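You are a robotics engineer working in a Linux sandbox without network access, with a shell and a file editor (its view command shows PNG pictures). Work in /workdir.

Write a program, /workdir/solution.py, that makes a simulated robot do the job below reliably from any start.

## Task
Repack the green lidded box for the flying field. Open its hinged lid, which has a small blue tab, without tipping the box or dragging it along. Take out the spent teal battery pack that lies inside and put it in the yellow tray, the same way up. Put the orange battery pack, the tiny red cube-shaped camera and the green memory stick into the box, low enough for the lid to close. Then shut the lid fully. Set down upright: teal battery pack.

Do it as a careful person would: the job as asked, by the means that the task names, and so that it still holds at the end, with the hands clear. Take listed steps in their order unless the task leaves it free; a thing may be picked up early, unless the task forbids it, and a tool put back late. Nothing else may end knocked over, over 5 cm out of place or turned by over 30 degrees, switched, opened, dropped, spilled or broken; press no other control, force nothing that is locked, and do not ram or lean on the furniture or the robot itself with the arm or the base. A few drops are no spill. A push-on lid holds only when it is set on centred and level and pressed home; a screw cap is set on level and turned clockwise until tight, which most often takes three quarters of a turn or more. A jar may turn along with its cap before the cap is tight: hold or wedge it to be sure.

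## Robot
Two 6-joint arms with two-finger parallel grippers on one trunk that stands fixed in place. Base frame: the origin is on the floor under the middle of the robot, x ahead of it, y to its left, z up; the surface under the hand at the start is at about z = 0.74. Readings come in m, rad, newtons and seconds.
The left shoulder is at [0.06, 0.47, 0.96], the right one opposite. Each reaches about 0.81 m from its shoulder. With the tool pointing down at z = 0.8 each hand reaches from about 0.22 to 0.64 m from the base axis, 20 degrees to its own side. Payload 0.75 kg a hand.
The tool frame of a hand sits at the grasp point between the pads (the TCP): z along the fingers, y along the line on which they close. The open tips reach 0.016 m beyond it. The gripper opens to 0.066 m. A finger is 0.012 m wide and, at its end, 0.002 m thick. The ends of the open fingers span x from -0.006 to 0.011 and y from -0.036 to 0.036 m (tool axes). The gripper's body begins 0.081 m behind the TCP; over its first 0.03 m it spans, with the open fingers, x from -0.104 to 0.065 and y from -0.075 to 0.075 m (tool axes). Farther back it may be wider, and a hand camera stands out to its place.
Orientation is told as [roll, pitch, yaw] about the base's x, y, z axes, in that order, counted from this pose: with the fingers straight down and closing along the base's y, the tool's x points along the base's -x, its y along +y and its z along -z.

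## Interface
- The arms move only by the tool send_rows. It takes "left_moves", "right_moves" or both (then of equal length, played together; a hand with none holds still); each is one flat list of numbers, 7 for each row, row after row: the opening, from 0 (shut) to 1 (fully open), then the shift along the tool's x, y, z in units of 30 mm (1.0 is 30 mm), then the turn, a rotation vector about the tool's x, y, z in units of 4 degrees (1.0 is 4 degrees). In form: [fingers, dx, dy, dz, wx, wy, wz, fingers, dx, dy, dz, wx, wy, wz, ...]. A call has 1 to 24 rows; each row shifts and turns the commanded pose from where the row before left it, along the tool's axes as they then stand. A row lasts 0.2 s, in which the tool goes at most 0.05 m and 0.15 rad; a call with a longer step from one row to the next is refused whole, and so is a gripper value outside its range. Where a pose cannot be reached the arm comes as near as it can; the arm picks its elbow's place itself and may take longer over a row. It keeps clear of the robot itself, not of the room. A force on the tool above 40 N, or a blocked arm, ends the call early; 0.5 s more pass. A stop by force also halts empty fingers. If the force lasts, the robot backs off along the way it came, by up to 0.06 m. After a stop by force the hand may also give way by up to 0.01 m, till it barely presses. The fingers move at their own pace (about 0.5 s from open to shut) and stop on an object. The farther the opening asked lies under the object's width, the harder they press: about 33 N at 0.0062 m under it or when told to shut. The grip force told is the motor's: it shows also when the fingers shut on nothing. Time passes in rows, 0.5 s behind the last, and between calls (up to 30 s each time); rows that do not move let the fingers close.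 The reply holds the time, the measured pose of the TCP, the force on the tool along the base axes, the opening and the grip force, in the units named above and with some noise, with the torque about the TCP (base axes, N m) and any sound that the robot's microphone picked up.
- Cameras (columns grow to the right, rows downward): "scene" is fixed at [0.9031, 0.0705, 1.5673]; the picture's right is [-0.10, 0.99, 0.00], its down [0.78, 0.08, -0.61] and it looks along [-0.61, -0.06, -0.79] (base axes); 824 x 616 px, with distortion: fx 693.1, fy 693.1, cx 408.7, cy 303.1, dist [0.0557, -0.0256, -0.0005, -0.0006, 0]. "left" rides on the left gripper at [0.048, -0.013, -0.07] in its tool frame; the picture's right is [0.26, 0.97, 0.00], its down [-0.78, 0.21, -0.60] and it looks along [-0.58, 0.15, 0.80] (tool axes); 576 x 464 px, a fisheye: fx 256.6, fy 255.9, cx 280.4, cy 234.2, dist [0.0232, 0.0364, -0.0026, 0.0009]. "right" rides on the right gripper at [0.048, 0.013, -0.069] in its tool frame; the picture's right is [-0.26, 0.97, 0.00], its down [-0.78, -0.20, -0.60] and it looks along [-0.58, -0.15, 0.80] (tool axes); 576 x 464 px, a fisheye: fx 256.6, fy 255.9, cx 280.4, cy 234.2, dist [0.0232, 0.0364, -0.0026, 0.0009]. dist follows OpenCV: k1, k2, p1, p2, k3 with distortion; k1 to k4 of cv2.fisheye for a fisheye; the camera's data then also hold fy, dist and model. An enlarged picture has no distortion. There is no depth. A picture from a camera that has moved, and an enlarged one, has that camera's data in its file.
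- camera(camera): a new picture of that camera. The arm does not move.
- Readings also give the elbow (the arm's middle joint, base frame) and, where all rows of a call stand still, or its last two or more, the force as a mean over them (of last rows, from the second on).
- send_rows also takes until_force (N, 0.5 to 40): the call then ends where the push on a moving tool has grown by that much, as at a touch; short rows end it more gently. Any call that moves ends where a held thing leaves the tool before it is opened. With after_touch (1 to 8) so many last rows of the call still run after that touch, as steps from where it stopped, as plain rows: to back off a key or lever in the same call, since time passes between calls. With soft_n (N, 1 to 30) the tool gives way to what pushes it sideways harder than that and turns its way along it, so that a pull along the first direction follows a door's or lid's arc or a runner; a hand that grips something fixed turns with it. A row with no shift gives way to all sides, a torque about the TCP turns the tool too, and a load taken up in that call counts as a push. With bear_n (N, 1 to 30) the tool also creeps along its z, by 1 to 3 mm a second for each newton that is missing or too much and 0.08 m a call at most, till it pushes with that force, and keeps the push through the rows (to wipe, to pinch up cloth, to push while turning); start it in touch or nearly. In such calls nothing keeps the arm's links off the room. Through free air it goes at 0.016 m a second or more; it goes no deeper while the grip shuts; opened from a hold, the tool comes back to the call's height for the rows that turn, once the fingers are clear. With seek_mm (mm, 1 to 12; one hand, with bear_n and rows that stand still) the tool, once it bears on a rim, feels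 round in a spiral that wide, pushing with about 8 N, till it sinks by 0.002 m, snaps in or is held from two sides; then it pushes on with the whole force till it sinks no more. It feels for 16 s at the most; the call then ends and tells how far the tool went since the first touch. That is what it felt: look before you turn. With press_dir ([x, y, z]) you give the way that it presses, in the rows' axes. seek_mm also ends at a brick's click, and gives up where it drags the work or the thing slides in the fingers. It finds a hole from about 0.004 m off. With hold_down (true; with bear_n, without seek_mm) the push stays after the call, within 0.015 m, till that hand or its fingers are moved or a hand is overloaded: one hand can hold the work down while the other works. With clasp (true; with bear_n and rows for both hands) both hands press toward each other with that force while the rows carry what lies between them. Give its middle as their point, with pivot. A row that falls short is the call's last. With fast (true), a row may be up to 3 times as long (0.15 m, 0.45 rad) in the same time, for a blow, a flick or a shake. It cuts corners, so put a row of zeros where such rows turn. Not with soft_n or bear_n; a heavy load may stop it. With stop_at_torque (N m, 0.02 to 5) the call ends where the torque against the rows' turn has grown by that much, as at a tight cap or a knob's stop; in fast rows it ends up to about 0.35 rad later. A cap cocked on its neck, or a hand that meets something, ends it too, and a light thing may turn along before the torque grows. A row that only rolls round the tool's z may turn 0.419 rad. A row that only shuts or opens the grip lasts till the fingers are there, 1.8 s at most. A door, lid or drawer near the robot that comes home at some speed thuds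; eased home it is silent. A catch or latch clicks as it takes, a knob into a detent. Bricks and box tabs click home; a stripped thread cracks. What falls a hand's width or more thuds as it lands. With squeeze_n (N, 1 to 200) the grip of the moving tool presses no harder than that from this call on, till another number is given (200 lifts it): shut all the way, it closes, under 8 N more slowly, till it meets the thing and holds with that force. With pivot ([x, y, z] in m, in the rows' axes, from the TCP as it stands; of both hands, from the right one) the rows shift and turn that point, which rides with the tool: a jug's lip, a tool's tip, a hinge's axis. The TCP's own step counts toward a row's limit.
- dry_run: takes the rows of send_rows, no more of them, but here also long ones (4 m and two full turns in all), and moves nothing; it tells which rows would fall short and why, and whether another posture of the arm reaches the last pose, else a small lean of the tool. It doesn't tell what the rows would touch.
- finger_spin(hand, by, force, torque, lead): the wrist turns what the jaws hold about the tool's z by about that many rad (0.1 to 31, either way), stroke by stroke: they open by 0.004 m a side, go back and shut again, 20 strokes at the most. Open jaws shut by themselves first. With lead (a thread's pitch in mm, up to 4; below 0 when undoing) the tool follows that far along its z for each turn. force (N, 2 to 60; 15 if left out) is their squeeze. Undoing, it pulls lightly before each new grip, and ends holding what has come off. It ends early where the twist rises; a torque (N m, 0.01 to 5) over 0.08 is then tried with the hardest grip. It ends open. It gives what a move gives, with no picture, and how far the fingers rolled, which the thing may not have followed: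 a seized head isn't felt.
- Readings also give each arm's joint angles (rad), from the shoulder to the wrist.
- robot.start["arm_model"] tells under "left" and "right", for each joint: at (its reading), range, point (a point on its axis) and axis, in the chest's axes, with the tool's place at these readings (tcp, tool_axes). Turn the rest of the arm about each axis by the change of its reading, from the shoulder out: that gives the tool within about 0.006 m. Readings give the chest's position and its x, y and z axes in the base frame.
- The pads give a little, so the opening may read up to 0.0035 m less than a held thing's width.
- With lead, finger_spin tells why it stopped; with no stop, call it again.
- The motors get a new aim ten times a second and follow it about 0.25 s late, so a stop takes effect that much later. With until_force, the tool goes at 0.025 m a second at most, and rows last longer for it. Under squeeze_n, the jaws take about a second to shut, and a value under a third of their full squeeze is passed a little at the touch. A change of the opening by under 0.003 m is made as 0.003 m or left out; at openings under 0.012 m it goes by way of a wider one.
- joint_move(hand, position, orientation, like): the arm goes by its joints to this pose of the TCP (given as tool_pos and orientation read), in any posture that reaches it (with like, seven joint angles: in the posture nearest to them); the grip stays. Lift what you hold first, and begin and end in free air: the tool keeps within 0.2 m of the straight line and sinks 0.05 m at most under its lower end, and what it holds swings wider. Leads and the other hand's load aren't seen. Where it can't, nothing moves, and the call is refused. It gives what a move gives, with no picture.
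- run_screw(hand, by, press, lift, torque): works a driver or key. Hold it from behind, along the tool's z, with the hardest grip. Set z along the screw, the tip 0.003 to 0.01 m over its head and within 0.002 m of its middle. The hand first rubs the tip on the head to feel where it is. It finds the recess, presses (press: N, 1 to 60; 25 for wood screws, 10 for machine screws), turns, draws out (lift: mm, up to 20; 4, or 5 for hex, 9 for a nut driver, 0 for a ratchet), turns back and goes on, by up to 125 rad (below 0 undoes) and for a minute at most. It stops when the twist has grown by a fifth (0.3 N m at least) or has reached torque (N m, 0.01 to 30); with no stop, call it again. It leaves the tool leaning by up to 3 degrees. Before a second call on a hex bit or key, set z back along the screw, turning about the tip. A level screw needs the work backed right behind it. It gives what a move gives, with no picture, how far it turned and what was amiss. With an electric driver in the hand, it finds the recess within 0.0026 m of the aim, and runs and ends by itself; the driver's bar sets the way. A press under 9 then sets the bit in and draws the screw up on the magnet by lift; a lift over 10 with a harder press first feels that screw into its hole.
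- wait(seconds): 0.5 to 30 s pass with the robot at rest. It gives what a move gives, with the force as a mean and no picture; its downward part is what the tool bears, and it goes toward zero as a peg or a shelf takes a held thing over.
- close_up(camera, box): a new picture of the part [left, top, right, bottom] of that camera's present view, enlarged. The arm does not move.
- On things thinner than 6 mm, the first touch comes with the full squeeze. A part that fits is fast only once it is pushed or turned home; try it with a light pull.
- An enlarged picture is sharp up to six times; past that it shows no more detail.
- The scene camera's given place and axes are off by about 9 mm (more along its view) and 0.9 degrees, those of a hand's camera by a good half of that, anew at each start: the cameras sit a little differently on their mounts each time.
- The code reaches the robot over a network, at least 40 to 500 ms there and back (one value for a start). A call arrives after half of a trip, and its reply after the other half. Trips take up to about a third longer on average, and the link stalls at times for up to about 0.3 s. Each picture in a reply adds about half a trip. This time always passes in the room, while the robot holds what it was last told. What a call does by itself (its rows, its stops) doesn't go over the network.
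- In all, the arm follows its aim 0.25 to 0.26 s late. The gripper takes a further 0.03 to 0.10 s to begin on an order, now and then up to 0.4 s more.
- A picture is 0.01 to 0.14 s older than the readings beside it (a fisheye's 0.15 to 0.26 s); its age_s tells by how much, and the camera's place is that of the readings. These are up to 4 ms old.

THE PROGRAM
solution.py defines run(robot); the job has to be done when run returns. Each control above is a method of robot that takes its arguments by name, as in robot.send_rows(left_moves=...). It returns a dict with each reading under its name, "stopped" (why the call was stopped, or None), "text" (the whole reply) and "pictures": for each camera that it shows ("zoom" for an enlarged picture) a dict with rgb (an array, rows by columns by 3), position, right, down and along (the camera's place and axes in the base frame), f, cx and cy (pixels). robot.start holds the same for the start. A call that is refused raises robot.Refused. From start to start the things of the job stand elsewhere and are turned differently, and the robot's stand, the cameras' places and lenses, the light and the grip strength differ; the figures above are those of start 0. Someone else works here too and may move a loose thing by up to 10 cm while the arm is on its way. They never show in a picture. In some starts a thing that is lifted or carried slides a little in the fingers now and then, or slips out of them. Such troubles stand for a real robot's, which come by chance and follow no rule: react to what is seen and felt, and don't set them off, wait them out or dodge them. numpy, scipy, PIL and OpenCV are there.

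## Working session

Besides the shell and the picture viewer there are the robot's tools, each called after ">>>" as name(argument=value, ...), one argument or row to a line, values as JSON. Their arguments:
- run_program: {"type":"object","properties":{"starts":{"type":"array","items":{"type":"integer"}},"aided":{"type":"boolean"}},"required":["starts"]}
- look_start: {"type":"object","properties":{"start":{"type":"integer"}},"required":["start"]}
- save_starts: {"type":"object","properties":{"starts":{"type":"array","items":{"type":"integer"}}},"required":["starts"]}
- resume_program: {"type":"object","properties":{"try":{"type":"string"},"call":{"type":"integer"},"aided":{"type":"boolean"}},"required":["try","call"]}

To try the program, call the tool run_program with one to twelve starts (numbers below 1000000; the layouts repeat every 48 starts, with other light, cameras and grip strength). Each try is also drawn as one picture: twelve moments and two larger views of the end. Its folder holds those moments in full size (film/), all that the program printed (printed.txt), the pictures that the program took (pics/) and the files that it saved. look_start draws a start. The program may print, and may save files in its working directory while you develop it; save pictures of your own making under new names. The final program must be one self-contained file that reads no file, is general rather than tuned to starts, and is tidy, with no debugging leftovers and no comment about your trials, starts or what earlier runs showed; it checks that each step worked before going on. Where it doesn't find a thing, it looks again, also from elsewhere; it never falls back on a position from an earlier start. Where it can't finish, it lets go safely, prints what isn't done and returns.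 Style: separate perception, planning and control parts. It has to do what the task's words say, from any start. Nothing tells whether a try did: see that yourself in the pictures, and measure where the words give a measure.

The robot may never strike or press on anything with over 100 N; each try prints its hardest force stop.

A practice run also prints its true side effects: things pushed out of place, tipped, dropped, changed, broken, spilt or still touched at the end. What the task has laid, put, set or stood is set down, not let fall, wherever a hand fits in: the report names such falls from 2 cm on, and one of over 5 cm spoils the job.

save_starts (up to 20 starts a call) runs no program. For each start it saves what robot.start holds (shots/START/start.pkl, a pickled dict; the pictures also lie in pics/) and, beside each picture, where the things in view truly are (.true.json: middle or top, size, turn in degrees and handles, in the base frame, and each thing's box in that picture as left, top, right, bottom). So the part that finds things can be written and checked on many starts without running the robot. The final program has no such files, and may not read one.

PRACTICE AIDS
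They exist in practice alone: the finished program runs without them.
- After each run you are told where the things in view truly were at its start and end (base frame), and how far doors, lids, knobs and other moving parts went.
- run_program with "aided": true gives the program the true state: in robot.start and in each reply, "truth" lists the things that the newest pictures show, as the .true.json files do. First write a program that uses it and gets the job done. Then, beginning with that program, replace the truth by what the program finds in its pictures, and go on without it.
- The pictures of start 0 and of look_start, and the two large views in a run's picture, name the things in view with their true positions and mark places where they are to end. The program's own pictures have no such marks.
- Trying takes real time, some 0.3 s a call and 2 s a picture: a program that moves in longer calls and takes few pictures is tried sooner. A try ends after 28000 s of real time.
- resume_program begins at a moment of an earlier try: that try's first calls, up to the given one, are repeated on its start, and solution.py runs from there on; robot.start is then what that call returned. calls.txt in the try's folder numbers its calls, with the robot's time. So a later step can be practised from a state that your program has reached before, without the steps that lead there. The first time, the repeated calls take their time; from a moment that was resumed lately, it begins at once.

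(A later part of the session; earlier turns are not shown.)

View /workdir/v/a.png

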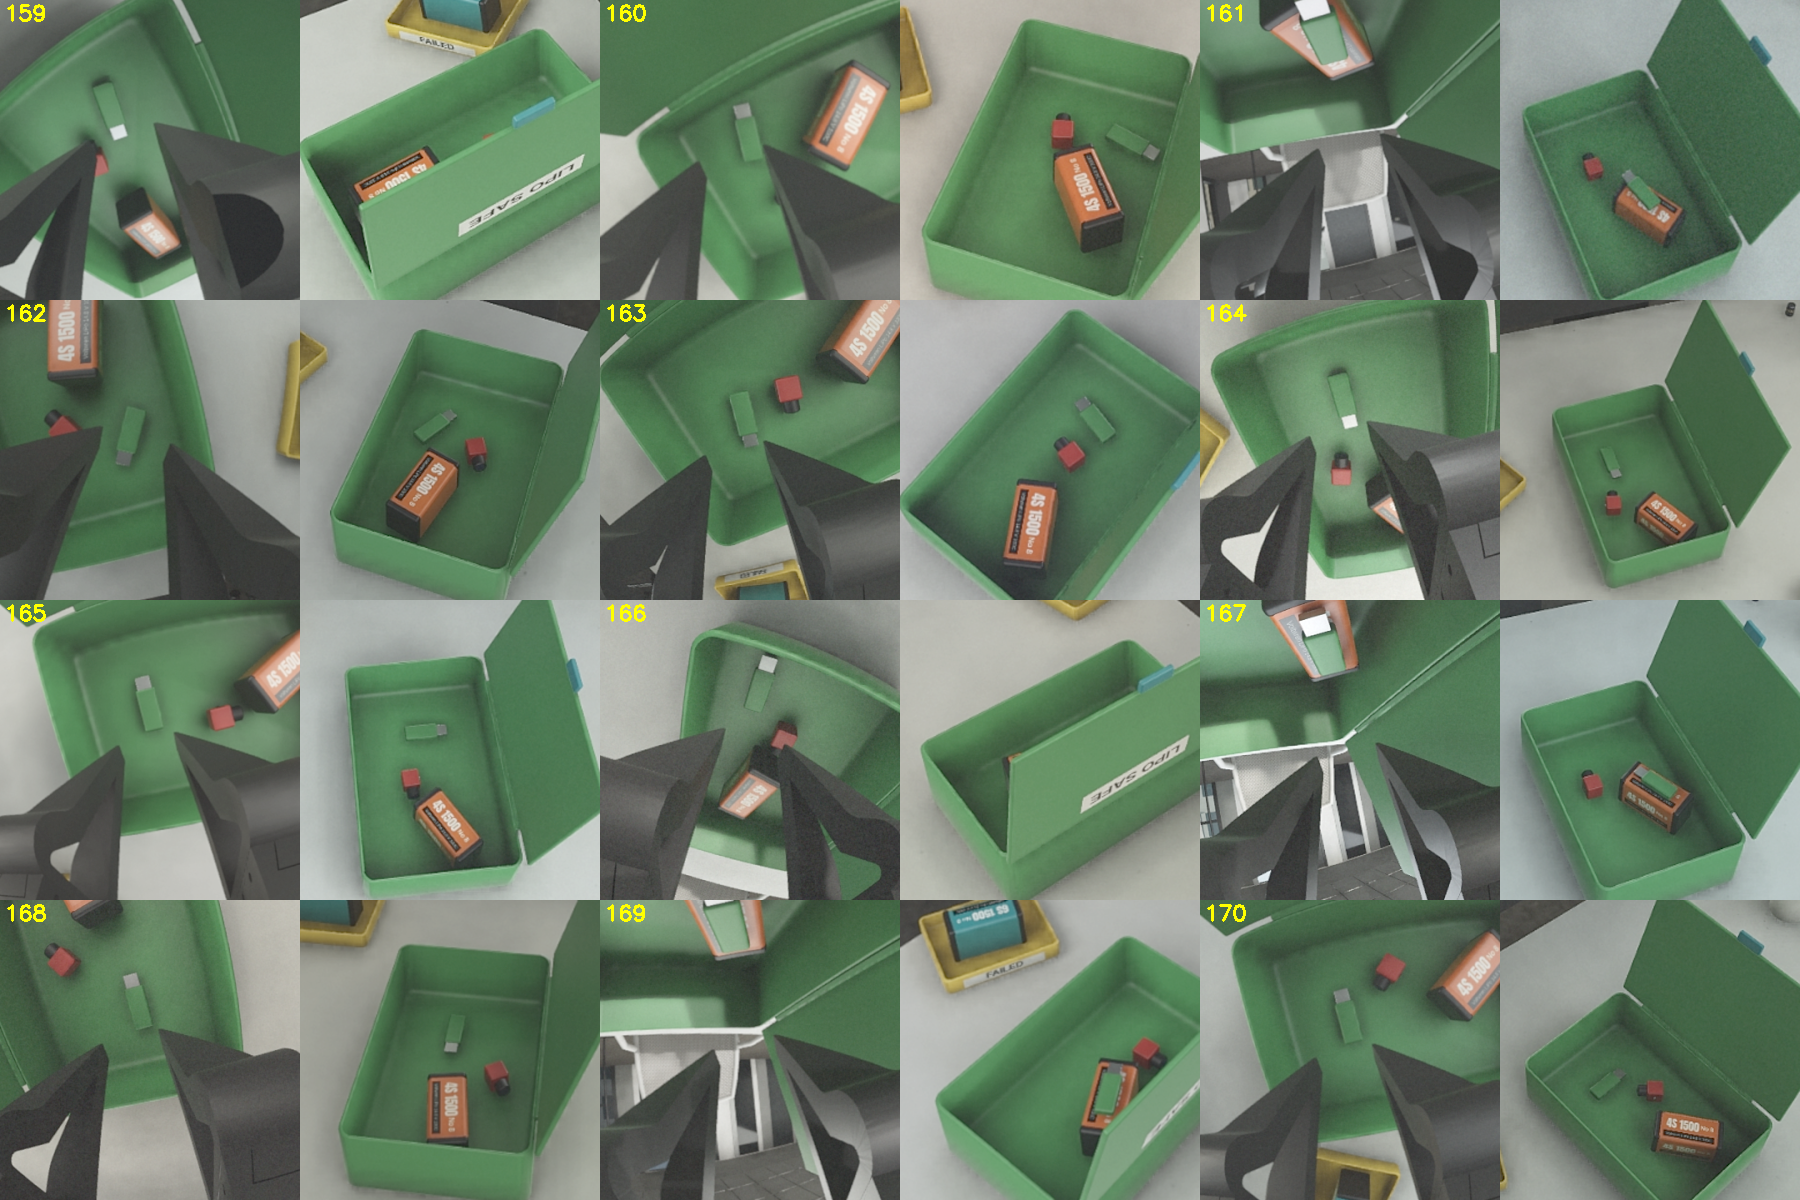

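```bash
cd /workdir && grep -n "is not where it was\|does not lie as planned\|fingers missed" -B12 -A2 solution.py | sed -n 1,110p; for s in 159 162 166; do echo == $s; ls runs/061_start$s/pics | tr '\n' ' '; echo; done; head -5 runs/061_start166/calls.txt; grep -il "thud\|left the tool\|leaves\|slip" runs/061_start*/calls.txt
```

```text
2173-        worker.travel(arm, stroke.path[0], 0.0)
2174-        self.rig.settle(arm)
2175-        self.world.forget(name)
2176-        worker.glide(arm, stroke.path[1:], 0.008)
2177-        worker.look(arm)
2178-        return False
2179-
2180-    def refit(self, grasp):
2181-        """The same grasp on the thing as it is now known to lie."""
2182-        for fresh in grasps(self.worker.obstacles(), grasp.name, grasp.model, like=grasp):
2183-            if fresh.cost < grasp.cost + 6:
2184-                return fresh
2185:        raise Setback(f"the {grasp.name} does not lie as planned")
2186-
2187-    def pick_up(self, transfer):
2188-        worker, grasp = self.worker, transfer.grasp
2189-        name, arm = grasp.name, worker.take_turn(grasp.model)
2190-        self.boxed.pop(name, None)
2191-        self.failed.append(grasp.kind)
2192-        worker.travel(arm, grasp.path[-1], grasp.opening)
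2193-        if name not in worker.look(arm):
2194-            self.world.forget(name)
2195:            raise Setback(f"the {name} is not where it was")
2196-        grasp = self.refit(grasp)
2197-        worker.travel(arm, grasp.path[-1])
--
2202-        grasp = self.refit(grasp)
2203-        if np.linalg.norm(arm.point(TIP, grasp.path[near]) - arm.point(TIP)) > 0.015:
2204-            raise Setback(f"the {name} has been moved")
2205-        worker.glide(arm, grasp.path[near::-1], 0.008)
2206-        if np.linalg.norm(arm.lag(TIP)) > 0.008:
2207-            worker.glide(arm, grasp.path[1:], 0.012)
2208-            raise Setback(f"the fingers met something beside the {name}")
2209-        self.rig.set_opening(arm, max(grasp.width - 0.009, 0.0))
2210-        self.world.forget(name, hand=arm.point())
2211-        if not self.holds(arm, grasp):
2212-            self.rig.set_opening(arm, grasp.opening)
2213-            worker.glide(arm, grasp.path[1:], 0.012)
2214:            raise Setback(f"the fingers missed the {name}")
2215-        worker.held, self.stage, self.failed = grasp, transfer.spots if transfer.staged else None, []
2216-        worker.glide(arm, grasp.path[1:], 0.01)
--
2264-        path, floor = self.placing(grasp, anywhere)
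2265-        worker.travel(arm, path[-1])
2266-        self.rig.settle(arm)
2267-        way_up = self.lower(arm, grasp, path)
2268-        self.rig.set_opening(arm, release_width(grasp))
2269-        thing, worker.held = grasp.thing(arm.q, floor), None
2270-        self.world.expect(grasp.name, thing.pose, floor)
2271-        if grasp.name in NEW_THINGS and self.is_home(grasp.name):
2272-            self.boxed[grasp.name] = thing
2273-        worker.glide(arm, way_up, 0.01)
2274-        if grasp.name not in worker.look(arm) and grasp.name not in worker.view(arm.model, thing.origin, 0.24):
2275-            self.world.forget(grasp.name)
2276:            raise Setback(f"the {grasp.name} is not where it was set down")
2277-
2278-    def let_go(self):
== 159
000_left.json 000_left.png 000_right.json 000_right.png 000_scene.json 000_scene.png 007_left.json 007_left.png 011_left.json 011_left.png 018_right.json 018_right.png 022_right.json 022_right.png 027_right.json 027_right.png 033_right.json 033_right.png 044_left.json 044_left.png 049_left.json 049_left.png 060_right.json 060_right.png 062_right.json 062_right.png 065_right.json 065_right.png 067_right.json 067_right.png 069_right.json 069_right.png 088_right.json 088_right.png 098_scene.json 098_scene.png 109_scene.json 109_scene.png 112_scene.json 112_scene.png 115_right.json 115_right.png 120_left.json 120_left.png 123_scene.json 123_scene.png 126_right.json 126_right.png 130_right.json 130_right.png 134_right.json 134_right.png 142_right.json 142_right.png 166_right.json 166_right.png 171_right.json 171_right.png 174_scene.json 174_scene.png 177_right.json 177_right.png 183_right.json 183_right.png 191_right.json 191_right.png 213_right.json 213_right.png 220_left.json 220_left.png 225_left.json 225_left.png 237_left.json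 237_left.png 255_left.json 255_left.png 262_right.json 262_right.png 269_right.json 269_right.png 277_right.json 277_right.png 294_right.json 294_right.png 297_scene.json 297_scene.png 306_scene.json 306_scene.png 323_right.json 323_right.png 325_scene.json 325_scene.png 
== 162
000_left.json 000_left.png 000_right.json 000_right.png 000_scene.json 000_scene.png 009_left.json 009_left.png 012_left.json 012_left.png 018_right.json 018_right.png 021_right.json 021_right.png 026_right.json 026_right.png 033_right.json 033_right.png 042_left.json 042_left.png 049_left.json 049_left.png 060_right.json 060_right.png 062_right.json 062_right.png 064_right.json 064_right.png 066_right.json 066_right.png 068_right.json 068_right.png 070_right.json 070_right.png 090_right.json 090_right.png 103_scene.json 103_scene.png 109_scene.json 109_scene.png 120_scene.json 120_scene.png 125_left.json 125_left.png 132_left.json 132_left.png 140_left.json 140_left.png 164_left.json 164_left.png 171_right.json 171_right.png 174_scene.json 174_scene.png 177_right.json 177_right.png 181_right.json 181_right.png 188_right.json 188_right.png 210_right.json 210_right.png 217_left.json 217_left.png 223_left.json 223_left.png 232_left.json 232_left.png 255_left.json 255_left.png 262_left.json 262_left.png 269_left.json 269_left.png 280_left.json 280_left.png 299_left.json 299_left.png 304_left.json 304_left.png 312_left.json 312_left.png 323_left.json 323_left.png 338_left.json 338_left.png 341_scene.json 341_scene.png 348_scene.json 348_scene.png 365_right.json 365_right.png 368_scene.json 368_scene.png 
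== 166
000_left.json 000_left.png 000_right.json 000_right.png 000_scene.json 000_scene.png 008_left.json 008_left.png 012_left.json 012_left.png 019_right.json 019_right.png 022_right.json 022_right.png 027_right.json 027_right.png 031_right.json 031_right.png 041_left.json 041_left.png 044_left.json 044_left.png 055_right.json 055_right.png 057_right.json 057_right.png 059_right.json 059_right.png 061_right.json 061_right.png 063_right.json 063_right.png 083_right.json 083_right.png 094_scene.json 094_scene.png 105_scene.json 105_scene.png 109_scene.json 109_scene.png 114_left.json 114_left.png 120_right.json 120_right.png 124_left.json 124_left.png 130_right.json 130_right.png 136_right.json 136_right.png 144_right.json 144_right.png 164_right.json 164_right.png 170_left.json 170_left.png 174_left.json 174_left.png 182_left.json 182_left.png 206_left.json 206_left.png 211_left.json 211_left.png 217_left.json 217_left.png 226_left.json 226_left.png 245_left.json 245_left.png 251_left.json 251_left.png 258_left.json 258_left.png 266_scene.json 266_scene.png 270_left.json 270_left.png 277_left.json 277_left.png 285_left.json 285_left.png 302_left.json 302_left.png 305_scene.json 305_scene.png 313_scene.json 313_scene.png 331_right.json 331_right.png 334_scene.json 334_scene.png 
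1 1.6 s joint_move
2 2.4 s joint_move
3 7.8 s send_rows
4 8.8 s send_rows
5 11.1 s send_rows
```

```bash
cd /workdir && python - <<'E'
import cv2,numpy as np
L=[(159,'112_scene'),(159,'171_right'),(159,'174_scene'),(159,'183_right'),(162,'164_left'),(162,'171_right'),(162,'174_scene'),(162,'210_right'),(166,'251_left'),(166,'258_left'),(166,'270_left'),(166,'277_left')]
T=[]
for s,n in L:
    im=cv2.resize(cv2.imread(f'runs/061_start{s}/pics/{n}.png'),(440,340),interpolation=cv2.INTER_AREA); im=(255*(im/255)**.7).astype('uint8'); cv2.putText(im,f'{s} {n}',(4,20),0,.6,(0,255,255),2); T.append(im)
cv2.imwrite('v/b.png',np.vstack([np.hstack(T[i:i+4]) for i in(0,4,8)]))
E
cmp solution.py /tmp/final_061.py && echo same
```

```text
same
```

View /workdir/v/b.png

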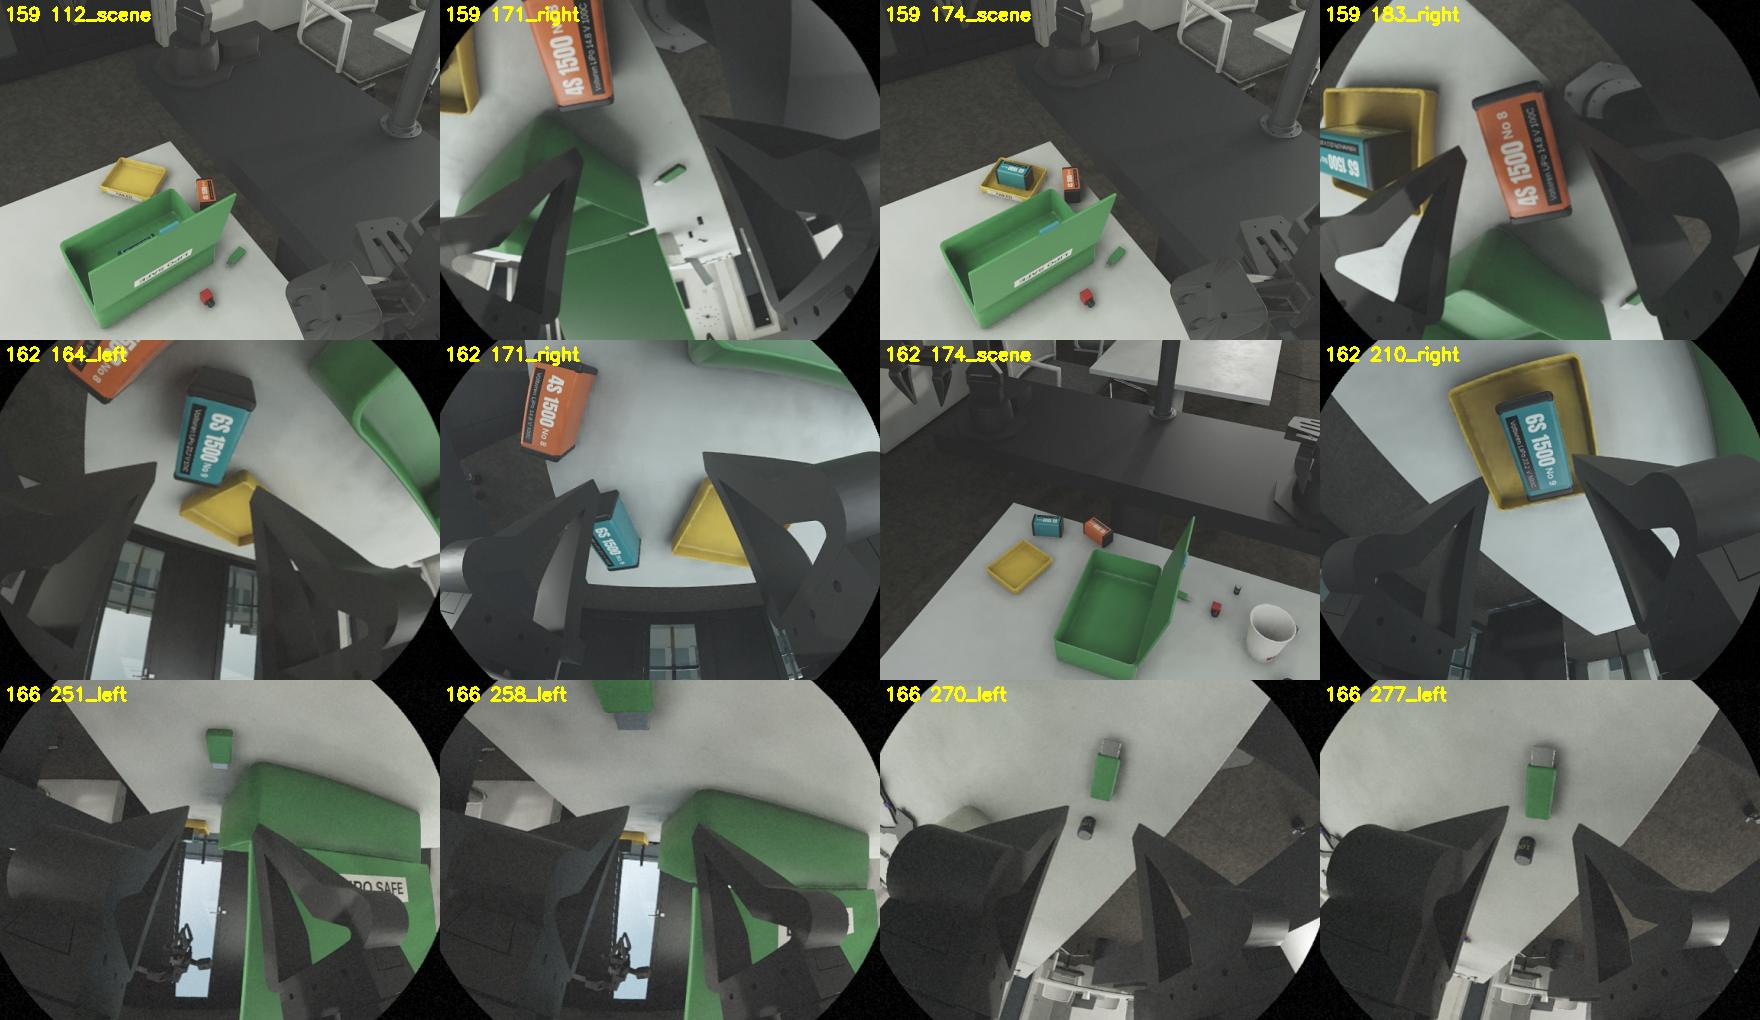

